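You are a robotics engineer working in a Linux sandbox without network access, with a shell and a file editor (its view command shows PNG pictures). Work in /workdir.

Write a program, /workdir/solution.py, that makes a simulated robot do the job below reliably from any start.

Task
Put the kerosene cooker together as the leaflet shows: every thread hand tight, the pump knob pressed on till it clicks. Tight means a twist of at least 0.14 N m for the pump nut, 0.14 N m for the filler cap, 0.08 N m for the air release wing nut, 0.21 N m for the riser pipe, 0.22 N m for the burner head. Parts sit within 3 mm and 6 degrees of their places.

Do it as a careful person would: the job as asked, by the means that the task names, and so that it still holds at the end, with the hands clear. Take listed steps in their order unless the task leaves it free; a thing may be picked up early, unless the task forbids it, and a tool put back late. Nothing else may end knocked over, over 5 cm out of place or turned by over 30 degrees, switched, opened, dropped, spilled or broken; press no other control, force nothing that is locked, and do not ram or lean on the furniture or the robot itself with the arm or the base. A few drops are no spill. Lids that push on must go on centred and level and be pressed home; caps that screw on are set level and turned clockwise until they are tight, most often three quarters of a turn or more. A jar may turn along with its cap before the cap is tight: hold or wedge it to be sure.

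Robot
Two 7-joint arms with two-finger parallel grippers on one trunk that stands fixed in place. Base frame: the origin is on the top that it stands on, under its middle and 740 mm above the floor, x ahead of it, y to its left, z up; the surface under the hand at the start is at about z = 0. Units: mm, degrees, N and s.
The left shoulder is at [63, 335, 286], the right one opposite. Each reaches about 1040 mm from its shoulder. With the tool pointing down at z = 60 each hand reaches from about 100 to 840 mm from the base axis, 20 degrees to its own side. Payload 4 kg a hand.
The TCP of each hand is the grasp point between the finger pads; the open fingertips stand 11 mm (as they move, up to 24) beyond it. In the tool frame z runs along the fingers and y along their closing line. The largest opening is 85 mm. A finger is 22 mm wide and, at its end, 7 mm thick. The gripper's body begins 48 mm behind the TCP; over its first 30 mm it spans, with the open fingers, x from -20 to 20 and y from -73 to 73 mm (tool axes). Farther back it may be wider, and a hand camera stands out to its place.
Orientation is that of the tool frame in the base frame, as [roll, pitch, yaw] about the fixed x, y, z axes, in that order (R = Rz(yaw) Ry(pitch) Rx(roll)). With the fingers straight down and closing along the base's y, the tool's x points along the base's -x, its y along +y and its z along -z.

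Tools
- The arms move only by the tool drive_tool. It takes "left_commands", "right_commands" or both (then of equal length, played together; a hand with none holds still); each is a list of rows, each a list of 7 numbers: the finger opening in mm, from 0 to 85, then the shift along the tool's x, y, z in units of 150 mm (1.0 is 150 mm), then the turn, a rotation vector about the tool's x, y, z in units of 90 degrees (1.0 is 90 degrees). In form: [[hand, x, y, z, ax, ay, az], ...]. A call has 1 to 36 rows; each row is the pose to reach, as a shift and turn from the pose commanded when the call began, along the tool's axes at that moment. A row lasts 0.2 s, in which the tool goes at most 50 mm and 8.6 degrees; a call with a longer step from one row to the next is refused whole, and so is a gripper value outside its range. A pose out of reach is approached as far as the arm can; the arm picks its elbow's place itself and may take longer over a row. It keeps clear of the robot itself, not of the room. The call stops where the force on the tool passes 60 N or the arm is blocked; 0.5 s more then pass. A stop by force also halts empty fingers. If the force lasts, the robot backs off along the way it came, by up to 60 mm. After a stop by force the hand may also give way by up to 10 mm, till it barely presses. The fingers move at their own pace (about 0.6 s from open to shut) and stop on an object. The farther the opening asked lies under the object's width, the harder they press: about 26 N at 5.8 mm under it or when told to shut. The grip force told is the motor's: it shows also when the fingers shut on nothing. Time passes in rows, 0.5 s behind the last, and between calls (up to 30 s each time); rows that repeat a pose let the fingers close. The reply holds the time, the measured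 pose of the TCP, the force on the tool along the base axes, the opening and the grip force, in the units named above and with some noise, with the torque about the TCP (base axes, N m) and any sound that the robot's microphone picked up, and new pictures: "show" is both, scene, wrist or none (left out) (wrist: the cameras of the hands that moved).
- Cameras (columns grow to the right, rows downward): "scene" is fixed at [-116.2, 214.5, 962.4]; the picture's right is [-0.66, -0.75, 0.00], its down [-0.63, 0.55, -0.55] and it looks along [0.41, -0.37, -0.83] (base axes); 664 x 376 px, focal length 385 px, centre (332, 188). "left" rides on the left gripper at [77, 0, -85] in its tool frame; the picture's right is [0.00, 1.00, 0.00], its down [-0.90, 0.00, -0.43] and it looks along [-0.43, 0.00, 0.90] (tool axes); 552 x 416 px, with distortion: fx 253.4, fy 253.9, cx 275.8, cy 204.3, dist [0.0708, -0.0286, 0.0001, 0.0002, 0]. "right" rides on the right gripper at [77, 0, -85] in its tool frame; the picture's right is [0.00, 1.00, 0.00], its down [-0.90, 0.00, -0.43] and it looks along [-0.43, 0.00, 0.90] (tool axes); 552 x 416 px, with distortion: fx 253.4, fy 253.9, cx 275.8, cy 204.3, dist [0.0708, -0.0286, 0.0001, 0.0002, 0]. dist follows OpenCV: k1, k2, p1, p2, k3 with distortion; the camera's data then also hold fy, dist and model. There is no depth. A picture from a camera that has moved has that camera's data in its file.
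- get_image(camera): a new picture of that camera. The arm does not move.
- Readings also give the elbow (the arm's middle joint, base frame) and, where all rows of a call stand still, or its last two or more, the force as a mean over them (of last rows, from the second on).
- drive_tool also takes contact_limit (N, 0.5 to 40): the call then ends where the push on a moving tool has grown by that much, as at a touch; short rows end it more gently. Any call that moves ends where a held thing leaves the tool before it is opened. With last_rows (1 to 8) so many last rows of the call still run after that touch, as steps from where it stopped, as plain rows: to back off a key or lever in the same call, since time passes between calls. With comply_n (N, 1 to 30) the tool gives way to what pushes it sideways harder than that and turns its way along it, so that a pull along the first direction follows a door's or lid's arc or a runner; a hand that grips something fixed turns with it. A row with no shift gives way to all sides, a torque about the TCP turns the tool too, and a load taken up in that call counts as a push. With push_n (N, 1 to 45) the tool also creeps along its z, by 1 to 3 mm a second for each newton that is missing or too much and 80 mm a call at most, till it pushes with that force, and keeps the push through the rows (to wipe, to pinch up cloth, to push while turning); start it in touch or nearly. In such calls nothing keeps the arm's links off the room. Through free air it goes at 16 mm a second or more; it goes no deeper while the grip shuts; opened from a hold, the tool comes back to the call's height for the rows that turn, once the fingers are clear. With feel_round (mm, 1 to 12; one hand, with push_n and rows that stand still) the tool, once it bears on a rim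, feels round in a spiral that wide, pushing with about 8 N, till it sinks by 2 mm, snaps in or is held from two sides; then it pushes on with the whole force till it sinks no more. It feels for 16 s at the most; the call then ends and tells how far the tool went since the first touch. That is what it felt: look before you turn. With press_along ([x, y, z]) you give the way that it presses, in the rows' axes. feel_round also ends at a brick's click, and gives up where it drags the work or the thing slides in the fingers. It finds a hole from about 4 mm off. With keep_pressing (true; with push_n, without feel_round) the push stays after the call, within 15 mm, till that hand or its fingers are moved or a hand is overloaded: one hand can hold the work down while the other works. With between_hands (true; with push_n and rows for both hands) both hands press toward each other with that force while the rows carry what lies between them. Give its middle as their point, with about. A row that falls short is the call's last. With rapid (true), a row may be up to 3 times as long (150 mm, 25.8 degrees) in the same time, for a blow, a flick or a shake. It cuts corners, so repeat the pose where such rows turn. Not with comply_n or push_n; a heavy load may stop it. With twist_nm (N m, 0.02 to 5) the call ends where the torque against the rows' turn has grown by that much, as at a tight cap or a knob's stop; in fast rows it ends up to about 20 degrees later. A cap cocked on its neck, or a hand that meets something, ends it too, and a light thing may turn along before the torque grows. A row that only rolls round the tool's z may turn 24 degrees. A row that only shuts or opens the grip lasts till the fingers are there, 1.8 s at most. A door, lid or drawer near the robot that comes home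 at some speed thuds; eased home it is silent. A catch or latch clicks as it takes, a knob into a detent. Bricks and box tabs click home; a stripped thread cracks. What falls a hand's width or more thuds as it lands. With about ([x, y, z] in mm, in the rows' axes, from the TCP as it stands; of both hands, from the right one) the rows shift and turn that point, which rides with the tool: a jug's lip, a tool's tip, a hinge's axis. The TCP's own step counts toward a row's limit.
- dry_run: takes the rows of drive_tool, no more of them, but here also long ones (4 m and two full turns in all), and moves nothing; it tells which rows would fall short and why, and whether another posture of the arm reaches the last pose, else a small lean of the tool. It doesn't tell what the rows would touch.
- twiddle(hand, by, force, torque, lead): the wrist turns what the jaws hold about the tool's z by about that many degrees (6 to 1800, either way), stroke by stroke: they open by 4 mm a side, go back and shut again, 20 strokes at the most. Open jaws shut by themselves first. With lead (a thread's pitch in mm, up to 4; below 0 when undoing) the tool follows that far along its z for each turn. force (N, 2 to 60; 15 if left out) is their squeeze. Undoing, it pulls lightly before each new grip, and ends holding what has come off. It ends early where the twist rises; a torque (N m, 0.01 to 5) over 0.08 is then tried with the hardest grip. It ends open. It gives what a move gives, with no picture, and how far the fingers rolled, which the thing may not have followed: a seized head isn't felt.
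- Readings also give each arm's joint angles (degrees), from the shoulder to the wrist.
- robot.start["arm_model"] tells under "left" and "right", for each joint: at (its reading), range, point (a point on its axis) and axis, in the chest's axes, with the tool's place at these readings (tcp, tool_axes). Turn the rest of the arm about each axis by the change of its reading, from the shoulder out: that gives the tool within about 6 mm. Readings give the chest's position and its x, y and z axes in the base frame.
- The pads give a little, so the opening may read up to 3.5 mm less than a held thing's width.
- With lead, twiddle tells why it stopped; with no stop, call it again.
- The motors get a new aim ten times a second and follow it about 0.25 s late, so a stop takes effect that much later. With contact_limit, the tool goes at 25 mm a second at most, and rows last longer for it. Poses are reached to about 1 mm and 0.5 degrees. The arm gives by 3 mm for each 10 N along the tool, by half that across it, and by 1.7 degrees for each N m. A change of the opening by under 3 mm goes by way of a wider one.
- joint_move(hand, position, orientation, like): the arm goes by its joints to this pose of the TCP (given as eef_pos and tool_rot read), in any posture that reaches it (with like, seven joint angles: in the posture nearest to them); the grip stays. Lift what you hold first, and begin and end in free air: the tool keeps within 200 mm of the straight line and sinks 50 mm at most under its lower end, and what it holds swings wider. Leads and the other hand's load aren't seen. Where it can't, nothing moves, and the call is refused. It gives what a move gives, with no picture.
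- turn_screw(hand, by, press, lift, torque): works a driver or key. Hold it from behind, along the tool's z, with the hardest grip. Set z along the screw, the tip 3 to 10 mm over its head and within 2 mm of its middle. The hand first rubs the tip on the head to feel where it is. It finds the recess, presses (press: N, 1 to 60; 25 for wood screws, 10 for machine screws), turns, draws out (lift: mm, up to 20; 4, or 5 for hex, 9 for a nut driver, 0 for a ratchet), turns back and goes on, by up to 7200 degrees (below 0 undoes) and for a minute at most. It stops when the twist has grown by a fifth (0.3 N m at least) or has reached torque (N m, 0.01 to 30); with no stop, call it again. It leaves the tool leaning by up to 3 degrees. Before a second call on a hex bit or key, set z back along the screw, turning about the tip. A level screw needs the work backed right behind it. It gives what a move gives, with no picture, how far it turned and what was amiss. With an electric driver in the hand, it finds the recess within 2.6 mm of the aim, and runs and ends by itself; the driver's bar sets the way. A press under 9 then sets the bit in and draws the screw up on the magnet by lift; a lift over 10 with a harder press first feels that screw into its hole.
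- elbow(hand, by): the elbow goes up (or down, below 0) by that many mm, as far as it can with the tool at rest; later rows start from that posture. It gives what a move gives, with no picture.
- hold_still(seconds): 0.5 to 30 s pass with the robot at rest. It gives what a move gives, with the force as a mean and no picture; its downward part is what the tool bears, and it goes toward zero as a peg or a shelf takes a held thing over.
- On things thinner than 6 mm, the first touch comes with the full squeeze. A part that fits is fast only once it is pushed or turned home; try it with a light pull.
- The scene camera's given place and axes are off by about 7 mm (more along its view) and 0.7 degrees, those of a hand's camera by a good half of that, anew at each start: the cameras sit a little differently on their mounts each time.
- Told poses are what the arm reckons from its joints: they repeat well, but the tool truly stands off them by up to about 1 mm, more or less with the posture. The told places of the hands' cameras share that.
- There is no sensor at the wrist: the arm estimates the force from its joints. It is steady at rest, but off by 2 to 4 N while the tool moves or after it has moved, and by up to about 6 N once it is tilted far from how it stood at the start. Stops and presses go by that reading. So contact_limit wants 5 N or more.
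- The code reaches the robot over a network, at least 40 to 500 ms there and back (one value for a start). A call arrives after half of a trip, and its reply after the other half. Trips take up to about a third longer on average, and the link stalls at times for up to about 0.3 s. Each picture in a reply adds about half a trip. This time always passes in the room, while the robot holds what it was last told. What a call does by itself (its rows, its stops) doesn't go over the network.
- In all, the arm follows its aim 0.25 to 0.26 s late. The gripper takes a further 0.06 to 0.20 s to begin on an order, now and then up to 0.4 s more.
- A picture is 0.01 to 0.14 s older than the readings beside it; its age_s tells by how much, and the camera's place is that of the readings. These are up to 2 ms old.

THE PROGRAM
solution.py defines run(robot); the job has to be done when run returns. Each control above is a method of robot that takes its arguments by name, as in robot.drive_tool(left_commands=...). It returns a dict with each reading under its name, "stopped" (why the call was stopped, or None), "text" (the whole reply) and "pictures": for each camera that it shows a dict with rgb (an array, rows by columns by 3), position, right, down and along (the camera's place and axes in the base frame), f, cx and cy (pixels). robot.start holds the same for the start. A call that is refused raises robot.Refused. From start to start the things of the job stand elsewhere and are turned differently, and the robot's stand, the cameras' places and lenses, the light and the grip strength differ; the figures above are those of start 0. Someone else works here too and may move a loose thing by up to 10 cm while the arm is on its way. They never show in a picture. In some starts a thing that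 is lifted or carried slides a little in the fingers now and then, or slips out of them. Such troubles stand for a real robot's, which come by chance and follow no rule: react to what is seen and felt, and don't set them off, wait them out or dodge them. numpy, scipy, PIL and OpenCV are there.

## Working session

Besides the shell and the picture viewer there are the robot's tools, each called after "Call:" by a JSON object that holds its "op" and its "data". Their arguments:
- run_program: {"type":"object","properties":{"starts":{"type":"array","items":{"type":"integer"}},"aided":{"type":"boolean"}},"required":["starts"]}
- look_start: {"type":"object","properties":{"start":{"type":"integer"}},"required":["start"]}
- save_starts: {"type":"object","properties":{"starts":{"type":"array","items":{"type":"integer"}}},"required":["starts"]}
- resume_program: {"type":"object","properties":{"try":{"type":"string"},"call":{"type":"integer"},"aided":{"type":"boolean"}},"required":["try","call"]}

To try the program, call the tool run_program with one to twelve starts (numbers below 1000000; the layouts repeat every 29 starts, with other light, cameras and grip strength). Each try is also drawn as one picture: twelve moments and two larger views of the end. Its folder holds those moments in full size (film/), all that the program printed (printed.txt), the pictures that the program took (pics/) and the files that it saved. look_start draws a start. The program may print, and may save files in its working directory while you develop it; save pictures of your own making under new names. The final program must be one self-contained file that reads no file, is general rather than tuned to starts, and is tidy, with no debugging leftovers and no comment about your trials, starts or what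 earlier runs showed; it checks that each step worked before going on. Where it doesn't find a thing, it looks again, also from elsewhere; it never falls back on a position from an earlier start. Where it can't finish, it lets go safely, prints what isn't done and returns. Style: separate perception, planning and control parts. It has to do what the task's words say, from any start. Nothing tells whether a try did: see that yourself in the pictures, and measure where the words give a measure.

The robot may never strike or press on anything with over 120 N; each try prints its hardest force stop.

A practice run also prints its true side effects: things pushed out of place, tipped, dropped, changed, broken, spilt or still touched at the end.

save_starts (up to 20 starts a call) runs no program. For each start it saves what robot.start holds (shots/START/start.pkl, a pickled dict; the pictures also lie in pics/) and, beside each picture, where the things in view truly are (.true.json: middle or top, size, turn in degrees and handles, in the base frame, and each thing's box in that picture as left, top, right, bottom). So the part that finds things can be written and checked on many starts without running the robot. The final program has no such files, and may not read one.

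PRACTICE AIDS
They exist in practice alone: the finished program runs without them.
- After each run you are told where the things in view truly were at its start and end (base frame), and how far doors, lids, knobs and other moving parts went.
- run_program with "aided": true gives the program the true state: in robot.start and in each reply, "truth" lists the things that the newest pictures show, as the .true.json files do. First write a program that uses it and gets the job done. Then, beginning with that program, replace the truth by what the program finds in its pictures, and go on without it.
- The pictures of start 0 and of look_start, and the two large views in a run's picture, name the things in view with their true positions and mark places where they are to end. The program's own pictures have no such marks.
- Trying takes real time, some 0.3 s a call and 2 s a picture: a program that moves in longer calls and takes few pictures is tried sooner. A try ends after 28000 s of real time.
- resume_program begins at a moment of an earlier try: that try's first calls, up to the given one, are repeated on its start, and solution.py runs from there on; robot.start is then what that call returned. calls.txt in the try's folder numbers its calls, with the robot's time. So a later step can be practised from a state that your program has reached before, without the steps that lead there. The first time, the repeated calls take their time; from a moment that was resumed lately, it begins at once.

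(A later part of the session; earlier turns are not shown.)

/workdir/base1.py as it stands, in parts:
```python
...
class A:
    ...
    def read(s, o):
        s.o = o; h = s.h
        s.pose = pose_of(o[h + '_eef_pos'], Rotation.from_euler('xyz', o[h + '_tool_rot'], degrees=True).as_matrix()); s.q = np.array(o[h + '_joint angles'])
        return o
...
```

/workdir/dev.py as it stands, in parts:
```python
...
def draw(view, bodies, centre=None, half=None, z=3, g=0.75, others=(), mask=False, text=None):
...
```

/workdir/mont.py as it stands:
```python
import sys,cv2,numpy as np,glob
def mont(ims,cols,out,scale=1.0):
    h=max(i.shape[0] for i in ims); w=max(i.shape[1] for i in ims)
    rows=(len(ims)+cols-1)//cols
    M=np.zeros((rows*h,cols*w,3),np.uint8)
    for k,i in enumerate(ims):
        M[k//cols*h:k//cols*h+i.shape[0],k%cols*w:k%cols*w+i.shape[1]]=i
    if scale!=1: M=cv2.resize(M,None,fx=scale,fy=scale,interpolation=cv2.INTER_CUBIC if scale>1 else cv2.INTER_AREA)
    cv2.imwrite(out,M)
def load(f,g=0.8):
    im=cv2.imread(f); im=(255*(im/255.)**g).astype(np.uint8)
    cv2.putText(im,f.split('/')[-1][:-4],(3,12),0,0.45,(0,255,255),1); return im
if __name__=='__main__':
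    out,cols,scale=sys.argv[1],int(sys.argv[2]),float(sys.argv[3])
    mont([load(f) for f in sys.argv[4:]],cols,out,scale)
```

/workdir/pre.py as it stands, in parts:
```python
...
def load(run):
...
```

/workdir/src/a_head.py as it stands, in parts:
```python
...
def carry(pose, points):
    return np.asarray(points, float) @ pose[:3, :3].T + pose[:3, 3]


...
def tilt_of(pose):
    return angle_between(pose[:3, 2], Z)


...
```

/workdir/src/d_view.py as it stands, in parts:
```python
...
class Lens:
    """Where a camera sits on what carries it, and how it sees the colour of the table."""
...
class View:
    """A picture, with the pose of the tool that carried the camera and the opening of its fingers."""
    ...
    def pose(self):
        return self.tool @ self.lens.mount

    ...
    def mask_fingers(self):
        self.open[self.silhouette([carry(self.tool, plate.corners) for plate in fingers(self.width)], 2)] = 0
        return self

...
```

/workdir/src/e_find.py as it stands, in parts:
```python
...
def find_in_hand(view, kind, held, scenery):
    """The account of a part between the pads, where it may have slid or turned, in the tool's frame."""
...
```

```bash
cd /workdir; cat src/e_find.py
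```

```text
SURE, LIKELY, DOUBTFUL, MISSING = 0.52, 0.4, 0.25, 0.12     # grades of a thing's quality


def likeness(colours, colour):
    """How well colours fit one that glare may wash out or shade deepen, from 0 to 1."""
    tint = np.array(colour[:2])
    depth = np.clip(colours[..., :2] @ tint / (tint @ tint), 0.55, 1.35)
    off = np.linalg.norm(colours[..., :2] - depth[..., None] * tint, axis=-1) / (0.08 + 0.11 * np.linalg.norm(tint))
    return np.exp(-0.5 * off ** 2 - 0.5 * ((colours[..., 2] - colour[2]) / 0.65) ** 2)


class Chart:
    """Pictures laid out on the table around a point, as seen from above."""

    def __init__(self, views, middle, radius, step=3.0):
        self.views, self.step = views, step
        count = len(span(radius, step))
        self.cells = (lattice(span(radius, step), span(radius, step), [0]) + [*middle[:2], 0]).reshape(count, count, 3)

    def layers(self, height):
        """For each view: the rows and columns that it covers, their colours, and which of them it shows well."""
        for view in self.views:
            steep = np.linalg.norm(self.cells[..., :2] - view.eye[:2], axis=-1) < 1.25 * (view.eye[2] - height)
            if steep.sum() > 100:
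                window = ndimage.find_objects(steep.astype(int))[0]
                pixels = view.project(self.cells[window] + height * Z)
                yield window, sample(view.colour, pixels), steep[window] & view.shows(pixels)

    def blend(self, height, measure):
        """The mean of a measure over the views, in which the lower values count more: what one view hides, another shows."""
        total, weight = np.zeros((2, *self.cells.shape[:2]), np.float32)
        for window, colours, shown in self.layers(height):
            total[window] += shown * np.sqrt(measure(colours, shown))
            weight[window] += shown
        return (total / (weight + 0.15)) ** 2

    def oddness(self, colours, shown):
        """How much each cell differs from its surroundings."""
        filled = np.where(shown[..., None], colours, colours[tuple(ndimage.distance_transform_edt(~shown, return_indices=True)[1])])
        around = cv2.medianBlur(np.uint8(np.clip(filled * 80 + 128, 0, 255)), 2 * int(42 / self.step) + 1)
        off = (((colours - (around - 127.5) / 80) / (0.16, 0.16, 0.4)) ** 2).sum(-1)
        return off / (off + 1)

    def peaks(self, score, apart, least):
        tops = np.argwhere((score == ndimage.maximum_filter(score, int(2 * apart / self.step))) & (score > least))
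        return [(score[tuple(top)], self.cells[tuple(top)]) for top in tops]

    def outline_poses(self, kind, height, lying=np.eye(4), period=360, count=2):
        """The poses in which the outline of a large thing best covers its colour, and nothing else of that colour."""
        alike = self.blend(height, lambda colours, _: likeness(colours, kind.colour))
        half, found = int((kind.radius + 25) / self.step), []
        for spin in np.arange(0, period, 5):
            pose = turn(Z, spin) @ lying @ shift(*-kind.middle)
            inside = np.zeros((2 * half + 1,) * 2, np.uint8)
            inside[tuple(np.round(carry(pose, kind.points)[:, :2] / self.step).astype(int).T + half)] = 1
            inside = cv2.morphologyEx(inside, cv2.MORPH_CLOSE, disc(2))
            rim = cv2.dilate(inside, disc(int(18 / self.step))) - inside
            score = cv2.filter2D(alike, -1, np.float32(inside / inside.sum() - 0.7 * rim / rim.sum()), borderType=cv2.BORDER_CONSTANT)
            found += [(value, shift(*cell) @ pose) for value, cell in self.peaks(score, 60, 0.5 * score.max() + 0.01)]
        poses = []
        for _, pose in sorted(found, key=lambda entry: -entry[0]):
            if all(flat_distance(carry(pose, kind.middle), carry(other, kind.middle)) > 60 for other in poses):
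                poses.append(pose)
        return poses[:count]


def floor_under(points, scenery):
    """The height of the table, or of the board, under each point."""
    floor = np.zeros(len(points))
    for thing in scenery:
        if thing.kind is BOARD:
            floor[BOARD.solids[0].distance(carry(inverse(thing.pose), points) * [1, 1, 0] + Z) < 0] = BOARD.height
    return floor


def settled(kind, pose, scenery):
    """The pose raised or lowered until the thing touches the table or the board."""
    points = carry(pose, kind.points)
    return shift(z=(floor_under(points, scenery) - points[:, 2]).max()) @ pose


def blockers(view, kind, pose, scenery):
    """The bodies that may stand between a camera and a thing."""
    sight = beads([carry(pose, kind.middle), view.eye], 15)
    return [thing.body for thing in scenery if thing.kind not in (BOARD, STAND)
            and np.linalg.norm(sight - thing.middle, axis=1).min() < thing.kind.radius + kind.radius]


def best_views(views, kind, pose, scenery, count):
    """The views that show most of a thing, favouring near ones and different directions."""
    points, worth = carry(pose, kind.hull[::max(1, len(kind.hull) // 24)]), {}
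    for view in views:
        seen = view.shows(view.project(points)) & (carry(inverse(view.pose), points)[:, 2] > 30)
        if seen.mean() > 0.4:
            seen &= ~hidden(points, view.eye, blockers(view, kind, pose, scenery))
            worth[view] = seen.mean() ** 2 / np.linalg.norm(view.eye - points.mean(0))
    chosen = []
    while worth and len(chosen) < count:
        chosen.append(max(worth, key=worth.get))
        worth = {view: value * min(1.0, 0.6 + angle_between(view.eye - points.mean(0), chosen[-1].eye - points.mean(0)) / 60)
                 for view, value in worth.items() if view is not chosen[-1] and value > 0.3 * worth[chosen[-1]]}
    return chosen


def slide_to_edges(views, kind, pose, reach, scenery):
    """The pose shifted along the table to where its edges fit best, and how well they do."""
    pixel = max(np.linalg.norm(view.eye - pose[:3, 3]) / view.focal[0] for view in views)
    step = max(1.5 * pixel, reach / 14)
    trials = shifted(pose, lattice(span(reach, step), span(reach, step), [0]))
    spacing = max(3.0, kind.radius / pixel / 8)
    sums, counts = zip(*(edge_match(view, kind.solids, pose, trials, blockers(view, kind, pose, scenery), spacing) for view in views))
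    best = np.argmax(sum(sums))
    return trials[best], sum(sums)[best] / (sum(counts) + 10)


def colour_match(views, kind, pose, scenery):
    """The share of a thing's visible surface that has its colour."""
    every = max(1, len(kind.skin[0]) // 250)
    points, normals = carry(pose, kind.skin[0][::every]), kind.skin[1][::every] @ pose[:3, :3].T
    total = weight = 0.0
    for view in views:
        facing, pixels = (unit(view.eye - points) * normals).sum(1), view.project(points)
        seen = (facing > 0.3) & view.shows(pixels) & (sample(view.rgb, pixels).min(1) < 235)
        seen[seen] = ~hidden((points + 0.3 * normals)[seen], view.eye, [(kind.solids, pose), *blockers(view, kind, pose, scenery)])
        total += facing[seen] @ likeness(sample(view.colour, pixels[seen]), kind.colour)
        weight += facing[seen].sum()
    return (total + 1) / (weight + 4)


def refine(views, kind, pose, scenery, slack, sigmas=(2.5, 1.5, 1.0, 0.8), pivot=None):
    """Fit a thing's pose to the pictures; `slack` gives its freedom along and about the base's axes."""
    centre = shift(*carry(pose, kind.middle if pivot is None else pivot))
    front = {view: blockers(view, kind, pose, scenery) for view in views}

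    def moved(values):
        return centre @ nudge(values) @ inverse(centre) @ pose

    fit = fit_edges(lambda values: [(view, kind.solids, moved(values), front[view]) for view in views], np.zeros(6), slack, sigmas)
    return moved(fit.values), fit


def appraise(views, kind, pose, scenery, slack, **options):
    """The thing at its fitted pose; its quality joins what its edges and its colour say."""
    pose, fit = refine(views, kind, pose, scenery, slack, **options)
    colour = min(1.0, 0.35 + 1.3 * colour_match(views, kind, pose, scenery))
    return Thing(kind, pose, colour * fit.support * fit.count / (fit.count + 15), fit.count)


def board_edge(kind, spot, scenery):
    """The share of the ground around a part that is board, and the direction in which that lies."""
    reach = np.linalg.norm(kind.hull[kind.hull[:, 2] < 1, :2], axis=1).max() + 8
    ring = np.array([bearing(side) for side in range(0, 360, 6)])
    raised = floor_under(spot + reach * ring, scenery) > 0
    return raised.mean(), unit(ring[raised].sum(0))


def level_poses(kind, spot, scenery):
    """The ways in which a part may stand at a spot, upright or upside down."""
    share, _ = board_edge(kind, spot, scenery)
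    floors = [0.0] * bool(share < 1) + [BOARD.height] * bool(share > 0)
    if kind is WASHER and share > 0:
        floors.append(BOARD.height + STAND.height)
    spins = np.arange(0, kind.period, 20) if kind.period else [0]
    return [shift(*spot[:2], floor + kind.middle[2]) @ turn(Z, spin) @ turn(X, tilt) @ shift(*-kind.middle)
            for tilt in kind.rests if tilt in (0, 180) for spin in spins for floor in floors]


def odd_poses(kind, spot, scenery):
    """The ways in which a part may lie on its side at a spot, or lean on the board's edge."""
    ways = [turn(Z, spin) @ turn(X, tilt) for tilt in kind.rests if tilt not in (0, 180)
            for spin in np.linspace(0, 360, int(1.1 * kind.radius), endpoint=False)]
    share, uphill = board_edge(kind, spot, scenery)
    if 0 < share < 0.65:
        ways += [turn(np.cross(uphill, Z), tilt) for tilt in (12, 23)]
    return [settled(kind, shift(*spot[:2]) @ axes @ shift(*-kind.middle), scenery) for axes in ways]


def identify(views, kind, spot, scenery, level):
    """The best account of a small part near a spot, standing level or not; None if there is none."""
    views = best_views(views, kind, settled(kind, shift(*spot[:2]), scenery), scenery, 4)
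    poses = (level_poses if level else odd_poses)(kind, spot * [1, 1, 0], scenery) if views else []
    reach = 14 + kind.radius * (0.45 if level else 0.1)
    trials = sorted((slide_to_edges(views, kind, pose, reach, scenery) for pose in poses), key=lambda trial: -trial[1])
    slack = [3, 3, 0.3, 0.01, 0.01, 12] if level else [3, 3, 1.5, 6, 6, 12]
    return likeliest(appraise(views, kind, pose, scenery, slack) for pose, match in trials[:3] if match > max(0.1, 0.75 * trials[0][1]))


def likeliest(things):
    return max(filter(None, things), key=lambda thing: thing.evidence, default=None)


def find_large(views, chart, kind, scenery):
    """The likeliest pose of a large thing that stands level on the table, or None."""
    height, spins = {TANK: (55, span(180, 6)), BOARD: (8, span(6, 2)), RACK: (38, span(6, 2)), PAN_SUPPORT: (4, span(45, 5))}[kind]
    things = []
    for pose in chart.outline_poses(kind, height, period=90 if kind is TANK else kind.period):
        pose = shift(z=-pose[2, 3]) @ pose
        seen = best_views(views, kind, pose, scenery, 5)
        if seen:
            pose = max((slide_to_edges(seen[:3], kind, pose @ turn(Z, spin), 18, scenery) for spin in spins), key=lambda trial: trial[1])[0]
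            things.append(appraise(seen, kind, pose, scenery, [4, 4, 0.01, 0.01, 0.01, 3], sigmas=(3, 2, 1.5, 1, 0.8)))
    return max(things, key=lambda thing: thing.quality, default=None)


def standing_rod(views, kind, foot, scenery):
    """The account of a rod that stands in a hole, or None."""
    pose = shift(*foot)
    views = best_views(views, kind, pose, scenery, 4)
    if not views:
        return None
    leans = np.array([pose @ turn([*lean, 0]) for lean in lattice(span(5, 0.5), span(5, 0.5))])
    match = sum(edge_match(view, kind.solids, pose, leans, blockers(view, kind, pose, scenery), 4)[0] for view in views)
    best = np.argmax(match * (1 - 0.03 * np.array([tilt_of(lean) for lean in leans])))
    return appraise(views, kind, leans[best], scenery, [1.5, 1.5, 0.3, 1, 1, 0.01], pivot=(0, 0, 0))


def find_rods(views, rack, scenery):
    """What stands in each hole of the rod holder; where the pictures don't show that, a leg may."""
    rods = []
    for foot in carry(rack.pose, RACK_HOLES):
        rod = likeliest(standing_rod(views, kind, foot, scenery) for kind in (LEG, PLUNGER))
        rods.append(rod if rod and rod.quality > DOUBTFUL else Thing(LEG, shift(*foot), 0.0))
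    return rods


def find_lying_rod(views, chart, kind, scenery):
    """The likeliest pose of a rod that lies on the table, or None."""
    trials = []
    for pose in chart.outline_poses(kind, 6, turn(X, kind.rests[0]), 360, 4):
        middle = shift(*carry(pose, kind.middle))
        seen = best_views(views, kind, settled(kind, pose, scenery), scenery, 4)
        turned = [settled(kind, middle @ turn(Z, end + spin) @ inverse(middle) @ pose, scenery) for end in (0, 180) for spin in span(6, 1.5)]
        if seen:
            trials.append((seen, max((slide_to_edges(seen, kind, pose, 15, scenery) for pose in turned), key=lambda trial: trial[1])[0]))
    return likeliest(appraise(seen, kind, pose, scenery, [3, 3, 1.5, 2, 2, 3]) for seen, pose in trials)


def find_small(views, chart, kinds, scenery, is_open):
    """Match small parts to the places where something of their colour stands out from the table or the board."""
    def blurred(height, measure, size):
        return cv2.GaussianBlur(chart.blend(height, measure), (0, 0), size / chart.step)

    odd, untried = {height: blurred(height, chart.oddness, 7) for height in (10, 24)}, {}
    for kind in kinds:
        alike = {height: blurred(height, lambda colours, _: likeness(colours, kind.colour), 5) for height in odd}
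        peaks = chart.peaks(np.maximum(*(odd[height] * alike[height] for height in odd)), 20, 0.03)
        spots = [cell for _, cell in sorted(peaks, key=lambda peak: -peak[0]) if is_open(cell)]
        untried[kind] = {True: spots, False: spots}
    found, offers = [], []
    for level, count, least in ((True, 7, SURE), (False, 5, SURE), (True, 20, LIKELY), (False, 8, DOUBTFUL)):
        for kind in kinds:
            if all(thing.kind is not kind for thing in found):
                free = [spot for spot in untried[kind][level]
                        if all(flat_distance(spot, thing.middle) > 0.6 * thing.kind.radius + 8 for thing in found)]
                offers += [identify(views, kind, spot, scenery, level) for spot in free[:count]]
                untried[kind][level] = free[count:]
        for offer in sorted(filter(None, offers), key=lambda thing: -thing.quality):
            if offer.quality > least and not any(offer.kind is thing.kind or overlap(offer, thing) for thing in found):
                found.append(offer)
    return found


def overlap(a, b):
    """Whether two small things are too near each other for both to be real."""
    return flat_distance(a.middle, b.middle) < 0.5 * (a.kind.radius + b.kind.radius)


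def stand_under(thing, scenery):
    """The little stand that a washer lies on, if it does."""
    boards = [board for board in scenery if board.kind is BOARD and thing.kind is WASHER and thing.pose[2, 3] > BOARD.height + 4]
    return [Thing(STAND, pose_of((*thing.middle[:2], BOARD.height), board.pose[:3, :3])) for board in boards]


def find_again(views, thing, scenery):
    """The account that near views give of a part at the place where it is thought to be, or None."""
    kind, pose = thing.kind, thing.pose
    if kind in (LEG, PLUNGER) and tilt_of(pose) < 30:
        return standing_rod(views, kind, pose[:3, 3], scenery)
    level = kind is PAN_SUPPORT or min(tilt_of(pose), 180 - tilt_of(pose)) < 1
    slack = [3, 3, 0.3, 0.01, 0.01, 5] if level else [3, 3, 1.5, 4, 4, 5]
    things = [appraise(views, kind, slide_to_edges(views, kind, pose, 10, scenery)[0], scenery, slack)]
    if kind in SMALL_PARTS:
        things.append(identify(views, kind, thing.middle, scenery, True))
        if not level or likeliest(things).quality < SURE + 0.1 or 0 < board_edge(kind, thing.middle, scenery)[0] < 1:
            things.append(identify(views, kind, thing.middle, scenery, False))
    return likeliest(things)


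def find_in_hand(view, kind, held, scenery):
    """The account of a part between the pads, where it may have slid or turned, in the tool's frame."""
    def appraised(pose, slack):
        front = blockers(view, kind, view.tool @ pose, scenery)
        fit = fit_edges(lambda v: [(view, kind.solids, view.tool @ nudge(v) @ pose, front)], np.zeros(6), slack)
        return Thing(kind, nudge(fit.values) @ pose, fit.support, fit.count)

    slides = np.array([shift(x, 0, z) @ turn(Y, angle) @ held for x, z, angle in lattice(span(8, 1), np.arange(-4, 17), span(15, 2.5))])
    match = edge_match(view, kind.solids, view.tool @ held, view.tool @ slides, (), 5)[0]
    lean = 0.6 if kind.radius > 38 else 0.02
    steady = appraised(held, [1, 0.3, 0.02, lean / 3, lean, 0.01])
    slid = appraised(slides[np.argmax(match)], [1.5, 0.3, 1.5, lean / 3, 2, 0.01])
    return slid if slid.edges > 30 and slid.quality > 1.15 * steady.quality + 0.03 else steady


def find_cooker(view, tank, parts, others):
    """The account of the tank, near its last pose; `parts` are on it, each as (kind, pose on the tank)."""
    def moved(start, values):
        return start @ shift(*values[:3]) @ turn(Z, values[3])

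    def appraised(start):
        def scene(values):
            bodies = [(kind.solids, moved(start, values) @ place) for kind, place in [(TANK, np.eye(4)), *parts]]
            return [(view, *body, others + bodies[:k] + bodies[k + 1:]) for k, body in enumerate(bodies)]

        fit = fit_edges(scene, np.zeros(4), [2, 2, 0.2, 1.5], spacing=3.5)
        return Thing(TANK, moved(start, fit.values), fit.support, fit.count)

    tank = shift(z=-tank[2, 3]) @ tank
    found = appraised(tank)
    for reach, turns in ((14, span(12, 2)), (110, span(45, 5))):
        if found.quality < LIKELY:
            spots = lattice(span(reach - 14, 28), span(reach - 14, 28), [0])
            trials = [slide_to_edges([view], TANK, shift(*spot) @ tank @ turn(Z, spin), 14, []) for spot in spots for spin in turns]
            found = max(found, appraised(max(trials, key=lambda trial: trial[1])[0]), key=lambda thing: thing.quality)
    return found


def find_on_cooker(view, kind, seat, scenery):
    """The account of a part that should be on its seat, where it may stand too high or be turned."""
    front, lifts = blockers(view, kind, seat, scenery), lattice([0], [0], np.arange(17.0))
    turned = [seat @ turn(Z, spin) for spin in (span(90, 10) if kind.period == 180 else [0])]
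    matches = [edge_match(view, kind.solids, pose, shifted(pose, lifts), front, 3) for pose in turned]
    matches = np.array([sums / (count + 10) for sums, count in matches])
    spin, lift = np.unravel_index(np.argmax(matches), matches.shape)
    home, high = (appraise([view], kind, pose, scenery, [0.7, 0.7, 1, 1, 1, 4], pivot=(0, 0, 0))
                  for pose in (turned[np.argmax(matches[:, :2].max(1))], shift(z=lift) @ turned[spin]))
    return high if high.quality > 1.15 * home.quality + 0.03 else home
```

```bash
cd /workdir; cat src/k_grasp.py src/c_hand.py; cat p3.py
```

```text
LEANS = (0, *(side * lean for lean in (8, 16, 25, 35, 42, 50, 58, 75, 90, 122, 130, 138, 145, 165) for side in (-1, 1)), 180)
PICK_GAP, SEAT_GAP = 15.0, 7.0      # by how much the open fingers clear a part, on the table and on the cooker
STAND_OFFS = (120, 95, 70)          # how far from a part the hand stops to look at it
HOVER = 25.0                        # how far above its entry a part stops to be lined up


@dataclass(frozen=True, eq=False)
class Grip:
    hold: Hold
    pose: np.ndarray    # of the tool, in the part's frame
    merit: float        # the share of the hold that the pads cover well


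@lru_cache(maxsize=None)
def grips(hold, lean):
    """The ways to close on a hold with the tool leaning from the part's axis by some degrees, the best first."""
    axes = turn(Y, lean) @ turn(X, 180)
    across, along = axes[:3, 0], axes[:3, 2]
    if abs(lean) < 60:
        ends = lattice(span(14, 2), [0], hold.floor + 11 * abs(across[2]) + np.arange(hold.high - hold.floor))
    else:
        ends = lattice(span(14, 1), [0], np.arange(hold.low - 6, hold.high + 6))
        ends = ends[ends[:, 0] * np.sign(along[0]) + 11 * abs(across[0]) < hold.width / 2 - 1]
    band = np.linspace(hold.low, hold.high, 13)[:, None] * Z - ends[:, None]
    sideways, depth = band @ across, -band @ along
    cover = np.clip((11 - np.abs(sideways)) / 5, 0, 1) * np.clip(depth / 2.5, 0, 1) * (depth < 36)
    merits = cover.mean(1) - 0.01 * np.abs(sideways.mean(1)) - 0.001 * depth.mean(1)
    frame = turn(Z, hold.frame[0]) @ shift(hold.frame[1])
    return [Grip(hold, frame @ shift(*ends[k] - fingertip(hold.width) * along) @ axes, merits[k])
            for k in np.argsort(-merits) if merits[k] > 0.2]


def turning_width(kind, hold):
    """How far apart the fingers must be to turn around a part."""
    return hold.width if hold.is_round else 2 * kind.hull[:, 0].max()


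def squared_up(pose):
    """The same pose of a round part, turned about its axis so that its y is level."""
    up = pose[2, :3]
    return pose @ turn(Z, heading(up)) if math.hypot(up[0], up[1]) > 0.01 else pose


def turned_like(kind, pose, like):
    """The same pose of a part, turned about its axis to be as near as it can to another."""
    spin = heading(pose[:3, :3].T @ like[:3, 0])
    return pose @ turn(Z, spin - wrapped(spin, kind.period) if kind.period else spin)


@dataclass
class Plan:
    """How an arm takes a part and where it brings it: to its seat, or to a spot on the table for a better grip."""
    cost: float
    linkage: Linkage
    grip: Grip
    part: np.ndarray            # the pose of the part, turned about its axis as the grip needs it
    spot: np.ndarray = None     # its pose on the table, if it doesn't go to its seat


class Planner:
    """Finds grips that fit both where a part lies and where it goes."""

    def __init__(self, room, linkages):
        self.room, self.linkages = room, linkages

    def stand_off(self, linkage, tool):
        return next(filter(None, (posture(linkage, tool @ shift(z=-back)) for back in STAND_OFFS)), None)

    def lift_needed(self, kind, part):
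        """How far a part has to rise to clear what stands around it."""
        return max(60, self.room.height_around(part[:3, 3], kind.radius + 100) + 25 - carry(part, kind.hull)[:, 2].min())

    def stance(self, linkage, kind, part, grip, gap):
        """What speaks against a hand holding a part at a pose, coming or leaving; infinite if it can't."""
        room, tool, width = self.room, part @ grip.pose, min(85.0, grip.hold.width + gap)
        hand, here = carry(tool, hand_points(width)), posture(linkage, tool)
        back = here and self.stand_off(linkage, tool)
        if not back or hand[:, 2].min() < 0.5 or hand[hand_points(width)[:, 2] < -20, 2].min() < 8:
            return math.inf
        other = next(other for other in self.linkages if other is not linkage)
        spare = min(robot_gap(linkage, end.joints, width, beads([other.foot, other.shoulder + 60 * Z])) for end in (here, back))
        clear = math.inf
        for pose, opening in ((tool, width), (tool, grip.hold.width), (tool @ shift(z=-50), width)):
            clear = min(clear, room.clearance(pose, opening)) if min(clear, spare) > 0.5 else 0
        if clear <= 0.5:
            return math.inf
        needed = self.lift_needed(kind, part)
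        top = raised(linkage, tool, needed)
        short = needed - (top.pose[2, 3] - tool[2, 3] if top else 0)
        return (3 / (1 + clear) + max(0.0, 1 - spare / 25) + 0.1 * room.trespass(np.concatenate([hand, carry(back.pose, hand_points(width))]))
                + short / 25 + (STAND_OFFS[0] - np.linalg.norm((back.pose - tool)[:3, 3])) / 50
                + abs(here.joints[6]) / 300 + 0.2 * (abs(here.joints[5]) < 15))

    def picks(self, linkage, thing, hold, lean):
        """For each grip of that lean that can take the part: the cost, and the part's pose as the grip needs it."""
        kind, ways, best = thing.kind, grips(hold, lean), {}
        tips = np.array([carry(grip.pose, np.concatenate([pad.corners for pad in pads(hold.width)])) for grip in ways]).reshape(-1, 3)
        for spin in np.arange(0, 360, kind.period or 15) if ways else ():
            part = (thing.pose if kind.period else squared_up(thing.pose)) @ turn(Z, spin)
            points = carry(part, tips)
            fits = (points[:, 2] - floor_under(points, self.room.things)).reshape(len(ways), -1).min(1) > 0.9
            if fits.any():
                grip = ways[np.argmax(fits)]
                cost = self.stance(linkage, kind, part, grip, PICK_GAP) + 3 * (1 - grip.merit)
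                cost += abs((part @ grip.pose)[2, 1]) + max(0.0, tilt_of(part @ grip.pose @ turn(X, 180)) - 35) / 20
                if cost < best.get(grip, (math.inf,))[0]:
                    best[grip] = cost, part
        return best

    def seating(self, linkage, grip, step, tank):
        """The cost of seating a part, its turn about its axis as it goes on, and the sweep of a screwing stroke."""
        kind, pitch = step.kind, 10 if step.thread else step.kind.period or 15
        seat = tank @ step.place @ shift(z=1 if step.thread else 2.5)
        gap = SEAT_GAP + (turning_width(kind, grip.hold) - grip.hold.width if step.thread else 0)
        spins = np.arange(0, 360, pitch)
        costs = np.array([self.stance(linkage, kind, seat @ turn(Z, spin), grip, gap) for spin in spins])
        hover = tank @ shift(*step.at, step.entry + HOVER + 5)
        starts = np.array([0 if posture(linkage, hover @ turn(Z, spin) @ grip.pose) else math.inf for spin in spins])
        if not step.thread:
            return (costs + starts).min(), spins[np.argmin(costs + starts)], 0
        best = math.inf, 0, 0
        for sweep in range(40, 241, pitch) if grip.hold.is_round else (kind.period,):
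            worst = np.max([np.roll(costs, k) for k in range(sweep // pitch + 1)], axis=0) + starts + 100 / sweep
            best = min(best, (worst.min(), spins[np.argmin(worst)], sweep))
        return best

    def spots(self, linkage, thing, finishers):
        """Open places on the table that this arm reaches with ease, and so does one that can seat the part."""
        cells = self.room.cells
        awkward = [np.maximum(0, np.abs(np.linalg.norm(cells - arm.foot[:2], axis=1) - 440) - 130) for arm in (linkage, *finishers)]
        room = self.room.elbow_room()
        worth = np.minimum(room, 80 + thing.kind.radius) - awkward[0] - np.min(awkward[1:], axis=0) - 0.02 * cdist(cells, [thing.middle[:2]])[:, 0]
        worth += 0.4 * np.minimum(0, cdist(cells, self.room.feet[:, :2]).min(1) - 280)
        worth[room < thing.kind.hull[:, :2].max() + 12] = -math.inf
        for _ in range(3):
            if worth.max() > -120:
                spot = cells[np.argmax(worth)]
                worth[np.linalg.norm(cells - spot, axis=1) < 90] = -math.inf
                yield spot

    def staging(self, linkage, grip, thing, tilts, spots):
        """The cost of setting a part down at one of some tilts, and its pose there."""
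        kind, best = thing.kind, (math.inf, None)
        for tilt in tilts:
            slant = tilt_of(turn(Y, tilt) @ grip.pose @ turn(X, 180))
            for (rank, spot), spin in itertools.product(enumerate(spots), range(0, 360, 30)) if slant < 60 else ():
                cost = abs(tilt) / 30 + 0.2 * rank + max(0.0, slant - 35) / 20
                cost += 2 * (0 < abs(tilt) < 180) * abs(bearing(spin)[:2] @ unit(spot - linkage.foot[:2]))
                if cost < best[0]:
                    part = settled(kind, shift(*spot) @ turn(Z, spin) @ turn(Y, tilt) @ shift(*-kind.middle), self.room.things)
                    best = min(best, (cost + self.stance(linkage, kind, part, grip, SEAT_GAP), part), key=lambda entry: entry[0])
        return best

    def choose(self, thing, step, tank, most_tilt, last_used):
        """The best plan for a part, or None; it may be set down on the way at any tilt up to `most_tilt`."""
        self.room.refresh(without=thing)
        kind = thing.kind
        seating = lru_cache(maxsize=None)(lambda linkage, grip: self.seating(linkage, grip, step, tank)[0])
        tilts = sorted({side * rest for rest in kind.rests for side in (1, -1) if rest <= most_tilt})

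        @lru_cache(maxsize=None)
        def spots(linkage):
            able = ([arm for arm in self.linkages if seating(arm, grip) < math.inf] for lean in LEANS[:7] for grip in grips(kind.holds[0], lean)[:1])
            return list(self.spots(linkage, thing, next(filter(None, able), self.linkages)))

        best = Plan(math.inf, None, None, None)
        for lean, hold, linkage in itertools.product(LEANS, kind.holds, self.linkages):
            direct = abs(lean) / (2.5 if step.thread else 4 if 0 in tilts else 12) + 0.5 * (linkage is not last_used)
            if abs(lean) > 60 or step.thread and hold is not kind.holds[0]:
                direct = math.inf
            staged = 5 + abs(lean) / 40 if tilts else math.inf
            if min(direct, staged) + 0.6 < best.cost and abs(abs(lean) - tilt_of(thing.pose)) < 62:
                for grip, (cost, part) in self.picks(linkage, thing, hold, lean).items():
                    if cost + direct < best.cost:
                        best = min(best, Plan(cost + direct + seating(linkage, grip), linkage, grip, part), key=lambda plan: plan.cost)
                    if cost + staged < best.cost:
                        extra, spot = self.staging(linkage, grip, thing, tilts, spots(linkage))
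                        best = min(best, Plan(cost + staged + extra, linkage, grip, part, spot), key=lambda plan: plan.cost)
        self.room.refresh()
        return best if best.cost < math.inf else None
def fingertip(width):
    """How far the fingertips stand beyond the tool's centre at an opening."""
    return 24.2 - 57.15 + math.sqrt(57.15 ** 2 - (width / 2 - 5) ** 2)


def both_sides(outline, depth):
    return [Plate(outline, -depth, depth, turn(Z, side)) for side in (90, -90)]


def pads(width):
    tip = fingertip(width)
    return both_sides(rectangle(width / 2 + 0.15, width / 2 + 6.8, tip - 37.1, tip), 10.85)


def fingers(width):
    """The fingers, their links and the palm, in the tool's frame."""
    y, tip, wide = width / 2, fingertip(width), 62 + width / 8
    return (both_sides([(y, tip - 38), (y + 14, tip - 38), (y + 12, tip - 14), (y + 7, tip), (y, tip)], 11)
            + both_sides([(5, -78), (wide, -78), (wide, -62), (y + 31, tip - 46), (y + 13, tip - 35), (y + 1, tip - 38)], 20)
            + [Plate(rectangle(-20, 20, -78, -48), -38, 38)])


WRIST = [Plate([47 * bearing(45 * k + 22.5)[:2] for k in range(8)], 78, 340, turn(X, -90)),
         Plate(rectangle(-54, 100, -130, -76), -19, 19), Plate(rectangle(30, 76, -172, -128), -48, 48)]


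@lru_cache(maxsize=None)
def hand_solids(width):
    return fingers(width) + WRIST


@lru_cache(maxsize=None)
def hand_points(width):
    """Points all over the hand, with its camera and wrist."""
    return np.concatenate([skin_of(hand_solids(width), 24)[0], *(plate.corners for plate in hand_solids(width))])


def hand_down(position, camera_side):
    """The tool's pose with the fingers down and the camera on the side of that bearing."""
    return shift(*position) @ turn(Z, camera_side) @ turn(X, 180)


exec(open('plib.py').read())
def tank_of(k):
    for f in sorted(glob.glob(f'shots/{k}/pics/*.true.json')):
        J=json.load(open(f)); T=J if isinstance(J,list) else J['things']
        for t in T:
            if t['name']=='cooker tank': return shift(*t['centre'][:2])@turn(Z,t['yaw'])
if __name__=='__main__':
  for k in (sys.argv[1:] or range(29)):
    L,mast=linkages(k); room=Room([l.foot for l in L]); room.ceiling[:]=0; tank=tank_of(k)
    if tank is None: print(k,'no tank'); continue
    room.add(Thing(TANK,tank)); pl=Planner(room,L); out=[]
    for step in STEPS:
        g=grips(step.kind.holds[0],0)[0]
        r=[pl.seating(l,g,step,tank) for l in L]
        out.append(step.kind.name[-4:]+' '+'/'.join('-' if c==math.inf else '%.1f'%c+(':%d'%w if w else '') for c,s,w in r))
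        if len(sys.argv)>1 and step.kind is WING_NUT:
            for l in L: print([(s,round(pl.stance(l,WING_NUT,tank@step.place@turn(Z,s),g,28),1), None if l.solve(tank@step.place@turn(Z,s)@g.pose) is None else round(l.solve(tank@step.place@turn(Z,s)@g.pose)[6])) for s in range(0,360,10)])
        room.add(Thing(step.kind,tank@step.place))
    print(k,tank[:2,3],' '.join(o for o in out if o.count('-')==2 or min(float(x.split(':')[0]) for x in o.split(' ')[-1].split('/') if x!='-')>2.2),flush=True)
```

```bash
cd /workdir; cat dev.py; cat src/b_shapes.py | head -150
```

```text
import glob,json,pickle,sys,time,os
from mont import mont
def L(f):
    j=json.load(open(f[:-4]+'.json')); j['rgb']=cv2.imread(f)[:,:,::-1].copy(); return j
def draw(view, bodies, centre=None, half=None, z=3, g=0.75, others=(), mask=False, text=None):
    im=(255*(np.clip(view.rgb[:,:,::-1],0,255)/255.)**g).astype(np.uint8)
    if mask: im[view.open==0,2]+=60
    if centre is None: u0=np.zeros(2); size=(im.shape[1]*z,im.shape[0]*z)
    else: u0=view.project(np.array(centre,float))-half; size=(2*half*z,2*half*z)
    im=cv2.warpAffine(im,np.array([[z,0,-u0[0]*z],[0,z,-u0[1]*z]],float),(int(size[0]),int(size[1])),flags=cv2.INTER_CUBIC)
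    for solids,pose in bodies:
        _,px,_=contour(view,solids,pose,others)
        for p in (px-u0)*z: cv2.circle(im,(int(p[0]*16),int(p[1]*16)),12 if z>1.5 else 6,(255,0,255),-1,cv2.LINE_AA,4)
    if text: cv2.putText(im,text,(3,12),0,0.45,(0,255,255),1)
    return im
def fit_dims(scene, D, slack, sigmas=(3,2,2,1.5,1.2,1,.8,.8,.8), spacing=2.0, quiet=()):
    """scene(dict)-> list of (view,solids,pose,others); slack: dict of free keys"""
    keys=list(slack); x0=np.array([D[k] for k in keys],float); s=np.array([slack[k] for k in keys],float); x=x0+1e-3*np.random.RandomState(0).rand(len(keys))
    def ev(x,steps=None):
        out=[];st=[]
        for i,(view,solids,pose,others) in enumerate(scene({**D,**dict(zip(keys,x))})):
            eye=carry(inverse(pose),view.eye)
            step=spacing*np.linalg.norm(eye)/view.focal[0] if steps is None else steps[i]; st.append(step)
            p,t,o=map(np.concatenate,zip(*(q.edges(eye,step) for q in solids)))
            out.append((view,solids,pose,others,p,t,o,view.project(carry(pose,p))))
        return out,st
    for sg in sigmas:
        base,st=ev(x); K=[];N=[];M=[];Cl=[]
        for view,solids,pose,others,p,t,o,px in base:
            keep=view.shows(px)&~hidden(carry(pose,p+.25*o),view.eye,[(solids,pose),*others])
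            n=unit(view.project(carry(pose,p+.1*t))-px)[:,::-1]*[1,-1]
            off,cl=nearest_edges(view,px[keep],n[keep],sg); K.append(keep);N.append(n[keep]);M.append(-off);Cl.append(cl)
        miss=np.concatenate(M); cl=np.concatenate(Cl); J=[]
        for e in np.eye(len(x)):
            o2,_=ev(x+1e-7*e,st)
            J.append(np.concatenate([((b[7][k]-a[7][k])*n).sum(1)/1e-7 if len(a[7])==len(b[7]) else np.zeros(k.sum()) for a,b,k,n in zip(base,o2,K,N)]))
        J=np.array(J).T
        for _ in range(4):
            w=cl/(1+(miss/(.6*sg))**2)**2
            H=J.T@(w[:,None]*J)+np.diag(s**-2.); d=-np.linalg.solve(H,J.T@(w*miss)+(x-x0)/s**2); x=x+d; miss=miss+J@d
    print('support %.2f'%np.mean(cl*np.exp(-.5*(miss/.8)**2)), {k:round(float(v),2) for k,v in zip(keys,x) if not k.startswith('_')})
    return {**D,**dict(zip(keys,x))}
class Lathe:
    """A solid of revolution about an upright axis; its outline (radius, height) runs anticlockwise."""

    def __init__(self, outline, at=(0, 0)):
        self.at = np.array([*at, 0.0])
        self.a = np.array(outline, float)
        self.b = np.roll(self.a, -1, axis=0)
        self.normal = unit((self.b - self.a)[:, ::-1] * [1, -1])
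        self.faces = np.flatnonzero(self.a[:, 0] + self.b[:, 0] > 0)

    def _points(self, radius, angle, height):
        return np.stack(np.broadcast_arrays(radius * np.cos(angle), radius * np.sin(angle), height), -1)

    def edges(self, eye, spacing):
        """Points, tangents and outward directions of the creases and outlines that may show from the eye."""
        eye = eye - self.at
        away, facing = max(math.hypot(eye[0], eye[1]), 1e-6), math.atan2(eye[1], eye[0])
        found = []
        for k in self.faces:
            (r, z), n, before = self.a[k], self.normal[k], self.normal[k - 1]
            if r > 0:
                count = max(8, int(2 * math.pi * r / spacing))
                angle = np.arange(count) * 2 * math.pi / count
                sight = np.c_[away * np.cos(angle - facing) - r, np.full(count, eye[2] - z)]
                front, front_before = sight @ n > 0, sight @ before > 0
                angle = angle[front | front_before if n @ before < 0.87 else front != front_before]
                out = unit(n + before)
                found.append((self._points(r, angle, z), self._points(1, angle + math.pi / 2, 0),
                              self._points(out[0], angle, out[1])))
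            if n[0] > 0.05:
                cosine = (n[0] * r - n[1] * (eye[2] - z)) / (n[0] * away)
                if abs(cosine) < 1:
                    run = self.b[k] - self.a[k]
                    count = max(1, round(math.hypot(*run) / spacing))
                    along = np.tile(self.a[k] + np.outer((np.arange(count) + 0.5) / count, run), (2, 1))
                    angle = facing + np.repeat([-1, 1], count) * math.acos(cosine)
                    found.append((self._points(along[:, 0], angle, along[:, 1]),
                                  self._points(run[0], angle, run[1]), self._points(n[0], angle, n[1])))
        points, tangents, outward = map(np.concatenate, zip(*found))
        return points + self.at, unit(tangents), outward

    def skin(self, spacing):
        """Points spread evenly over the surface, with their normals."""
        found = []
        for k in self.faces:
            run = self.b[k] - self.a[k]
            rings = max(1, round(math.hypot(*run) / spacing))
            for r, z in self.a[k] + np.outer((np.arange(rings) + 0.5) / rings, run):
                count = max(3, int(2 * math.pi * r / spacing))
                angle = np.arange(count) * 2 * math.pi / count
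                found.append((self._points(r, angle, z), self._points(self.normal[k, 0], angle, self.normal[k, 1])))
        points, normals = map(np.concatenate, zip(*found))
        return points + self.at, normals

    def hides(self, points, eye):
        """Which of the points lie behind this solid."""
        p, d = points - self.at, eye - points
        qa, qb, qc = [v[:, None] for v in ((d[:, :2] ** 2).sum(1), (p[:, :2] * d[:, :2]).sum(1), (p[:, :2] ** 2).sum(1))]
        (r0, z0), (r1, z1) = self.a[self.faces].T, self.b[self.faces].T
        pz, dz, flat = p[:, 2:], d[:, 2:], z0 == z1
        with np.errstate(all="ignore"):
            t = (z0[flat] - pz) / dz
            radius = np.sqrt(qa * t * t + 2 * qb * t + qc)
            hit = ((t > 0) & (t < 1) & ((radius - r0[flat]) * (radius - r1[flat]) <= 0)).any(1)
            r0, z0, r1, z1 = r0[~flat], z0[~flat], r1[~flat], z1[~flat]
            slope = (r1 - r0) / (z1 - z0)
            u, v = r0 + slope * (pz - z0), slope * dz
            a, b, c = qa - v * v, qb - u * v, qc - u * u
            root = np.sqrt(b * b - a * c)
            for t in ((-b - root) / a, (-b + root) / a):
                z = pz + t * dz
                hit |= ((t > 0) & (t < 1) & ((z - z0) * (z - z1) <= 0)).any(1)
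        return hit


class Plate:
    """A convex outline (x, z), anticlockwise, drawn out along y from `near` to `far` and then placed."""

    def __init__(self, outline, near, far, place=np.eye(4)):
        outline = np.array(outline, float)
        n = len(outline)
        self.corners = carry(place, [(x, y, z) for y in (near, far) for x, z in outline])
        side = unit((np.roll(outline, -1, axis=0) - outline)[:, ::-1] * [1, -1])
        self.normals = np.array([(x, 0, z) for x, z in side] + [-Y, Y]) @ place[:3, :3].T
        self.offsets = (self.normals @ self.corners.T).max(1)
        self.lines = [line for k in range(n) for line in (
            (k, (k + 1) % n, k, n), (n + k, n + (k + 1) % n, k, n + 1), (k, n + k, k, (k - 1) % n))]

    def edges(self, eye, spacing):
        front = self.normals @ eye > self.offsets
        found = []
        for i, j, f, g in self.lines:
            if front[f] != front[g] or front[f] and self.normals[f] @ self.normals[g] < 0.6:
                run = self.corners[j] - self.corners[i]
                count = max(1, round(np.linalg.norm(run) / spacing))
                found.append((self.corners[i] + np.outer((np.arange(count) + 0.5) / count, run),
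                              np.tile(unit(run), (count, 1)), np.tile(unit(self.normals[f] + self.normals[g]), (count, 1))))
        return tuple(map(np.concatenate, zip(*found))) if found else (np.zeros((0, 3)),) * 3

    def skin(self, spacing):
        found = []
        for normal, offset in zip(self.normals, self.offsets):
            corners = self.corners[self.corners @ normal > offset - 1e-6]
            u = unit(corners[1] - corners[0])
            basis = np.array([u, np.cross(normal, u)])
            low, high = (corners @ basis.T).min(0), (corners @ basis.T).max(0)
            counts = np.maximum(1, np.round((high - low) / spacing)).astype(int)
            cells = (np.array(list(np.ndindex(*counts))) + 0.5) / counts
            points = (low + cells * (high - low)) @ basis + offset * normal
            points = points[(points @ self.normals.T < self.offsets + 1e-6).all(1)]
            found.append((points, np.tile(normal, (len(points), 1))))
        return tuple(map(np.concatenate, zip(*found)))

    def distance(self, points):
        """How far outside the plate each point lies at the least; below zero inside."""
        return (points @ self.normals.T - self.offsets).max(1)

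    def hides(self, points, eye):
        rate = (eye - points) @ self.normals.T
        t = (self.offsets - points @ self.normals.T) / np.where(np.abs(rate) < 1e-9, 1e-9, rate)
        enter = np.where(rate <= -1e-9, t, 0).max(1)
        return np.maximum(enter, 0) < np.minimum(np.where(rate > -1e-9, t, 1).min(1), 1)


def rectangle(x0, x1, z0, z1):
    return [(x0, z0), (x1, z0), (x1, z1), (x0, z1)]


def post(outline, at=(0, 0)):
    """A solid of revolution that is closed on its axis."""
    return Lathe([(0, outline[0][1]), *outline, (0, outline[-1][1])], at)


def skin_of(solids, spacing):
    return tuple(map(np.concatenate, zip(*(solid.skin(spacing) for solid in solids))))


def hidden(points, eye, bodies):
    """Which points lie behind any of the bodies, each given as (solids, pose)."""
    behind = np.zeros(len(points), bool)
    for solids, pose in bodies:
        back = inverse(pose)
        local, local_eye = carry(back, points), carry(back, eye)
        for solid in solids:
            behind[~behind] = solid.hides(local[~behind], local_eye)
    return behind
```

```bash
cd /workdir; cat > rp.py <<'EOF'
# replay loader for runs/*/rec.pkl
exec(open('pre.py').read())
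class _U(pickle.Unpickler):
    def persistent_load(s,p):
        return {'kind':lambda:next(k for k in globals().values() if isinstance(k,Kind) and k.name==p[1]),'class':lambda:globals()[p[1]],'robot':lambda:None,'view':lambda:s.rec.view(*p[1:])}[p[0]]()
    def find_class(s,m,n): return globals()[n] if n in globals() and isinstance(globals()[n],type) and globals()[n].__module__==__name__ else super().find_class(m,n)
class Rec:
    """.calls: list of (name, last view no, offset); .get(i) -> args"""
    def __init__(s,run):
        s.f=open(f'runs/{run}/rec.pkl','rb'); s.raw={}; s.calls=[]; s.states={}; s.lazy=True; last=-1
        while True:
            at=s.f.tell()
            try: r=s._load(s.f)
            except (EOFError,pickle.UnpicklingError): break
            if r[0]=='view': s.raw[r[1]]=r; last=r[1]
            elif r[0]=='call': s.calls.append((r[1],last,at))
            elif r[0]=='state': s.states[r[1]]=r
        s.lazy=False
    def _load(s,f): u=_U(f); u.rec=s; return u.load()
    def view(s,no,mount=None,table=None):
        if s.lazy: s.__dict__.setdefault('lens',{})[no]=(mount,table); return None
        _,_,side,p,tool,width,truth,t=s.raw[no]
        if mount is None: mount,table=s.lens[max([k for k in s.lens if s.raw[k][2]==side],key=lambda k:-abs(k-no))]
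        lens=Lens(np.array(mount)); lens.table=None if table is None else np.float32(table)
        v=View({**p,'rgb':cv2.imdecode(np.frombuffer(p['rgb'],np.uint8),1)},lens,tool,width).mask_fingers(); v.no=no; v.truth=truth; v.side=side; v.t=t; return v
    def args(s,name,no):
        at=next(a for n,l,a in s.calls if n==name and l==no); s.f.seek(at); return s._load(s.f)[2]
    def nos(s,name): return [l for n,l,a in s.calls if n==name]
    def job(s,k):
        import io; return s._load(io.BytesIO(s.states[k][3]))
def true_near(v,kind,p):
    c=[t for t in v.truth or [] if t['name']==kind.name]
    return min(c,key=lambda t:np.linalg.norm(np.array(t['centre'])-p),default=None)
def grid(ims,n):
    h=max(i.shape[0] for i in ims); w=max(i.shape[1] for i in ims); ims=[np.pad(i,((0,h-i.shape[0]),(0,w-i.shape[1]),(0,0))) for i in ims]
    ims+=[np.zeros_like(ims[0])]*(-len(ims)%n); return np.vstack([np.hstack(ims[k:k+n]) for k in range(0,len(ims),n)])
EOF
cat > h1.py <<'EOF'
exec(open('rp.py').read())
R=Rec('018_start4'); ims=[]
for no in (29,30,34,35,36,37,38,39,40,41):
    view,kind,held,sc=R.args('find_in_hand',no); r=find_in_hand(view,kind,held,sc); P=view.tool@r.pose
    t=true_near(view,kind,carry(P,kind.middle)); print(no,'err in tool',view.tool[:3,:3].T@(np.array(t['centre'])-carry(P,kind.middle)),t['tilt'],'est tilt %.1f'%tilt_of(P), r.pose[:3,3], {k:v for k,v in t.items() if k not in('name','centre','box')} if no==35 else '')
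    if no in(30,35): ims.append(draw(view,[(kind.solids,P)],carry(P,[0,0,150]),110,z=4))
cv2.imwrite('tmp/a.png',grid(ims,2))
EOF
python h1.py
```

```text
29 err in tool [ 1.45 -0.64  0.01] 0 est tilt 0.5 [ 22.77   0.11 179.26] 
30 err in tool [ 2.11 -0.73 -0.25] 1 est tilt 0.3 [ 21.35   0.17 179.42] 
34 err in tool [ 3.43 -0.02  0.33] 0 est tilt 0.8 [ -3.35   0.13 178.66] 
35 err in tool [4.33 0.31 0.06] 1 est tilt 0.4 [ -4.64   0.2  178.64] {'size': [12.0, 12.0, 199.0], 'yaw': -132.0, 'tilt': 1, 'foot_top_z': [83.0, 282.0]}
36 err in tool [ 4.71 -0.01 -0.39] 1 est tilt 0.2 [ -5.8    0.21 178.6 ] 
37 err in tool [ 3.91 -0.22 -0.2 ] 1 est tilt 0.3 [ -6.19   0.21 178.59] 
38 err in tool [ 3.4   0.4  -1.28] 0 est tilt 1.5 [ -7.33   0.09 178.52] 
39 err in tool [ 3.6   0.13 -0.62] 1 est tilt 0.1 [ -8.52   0.13 178.47] 
40 err in tool [ 4.28 -0.06 -1.52] 1 est tilt 0.4 [ -9.73   0.16 178.44] 
41 err in tool [ 4.33  0.02 -1.81] 1 est tilt 0.3 [-10.29   0.21 178.42] 
```

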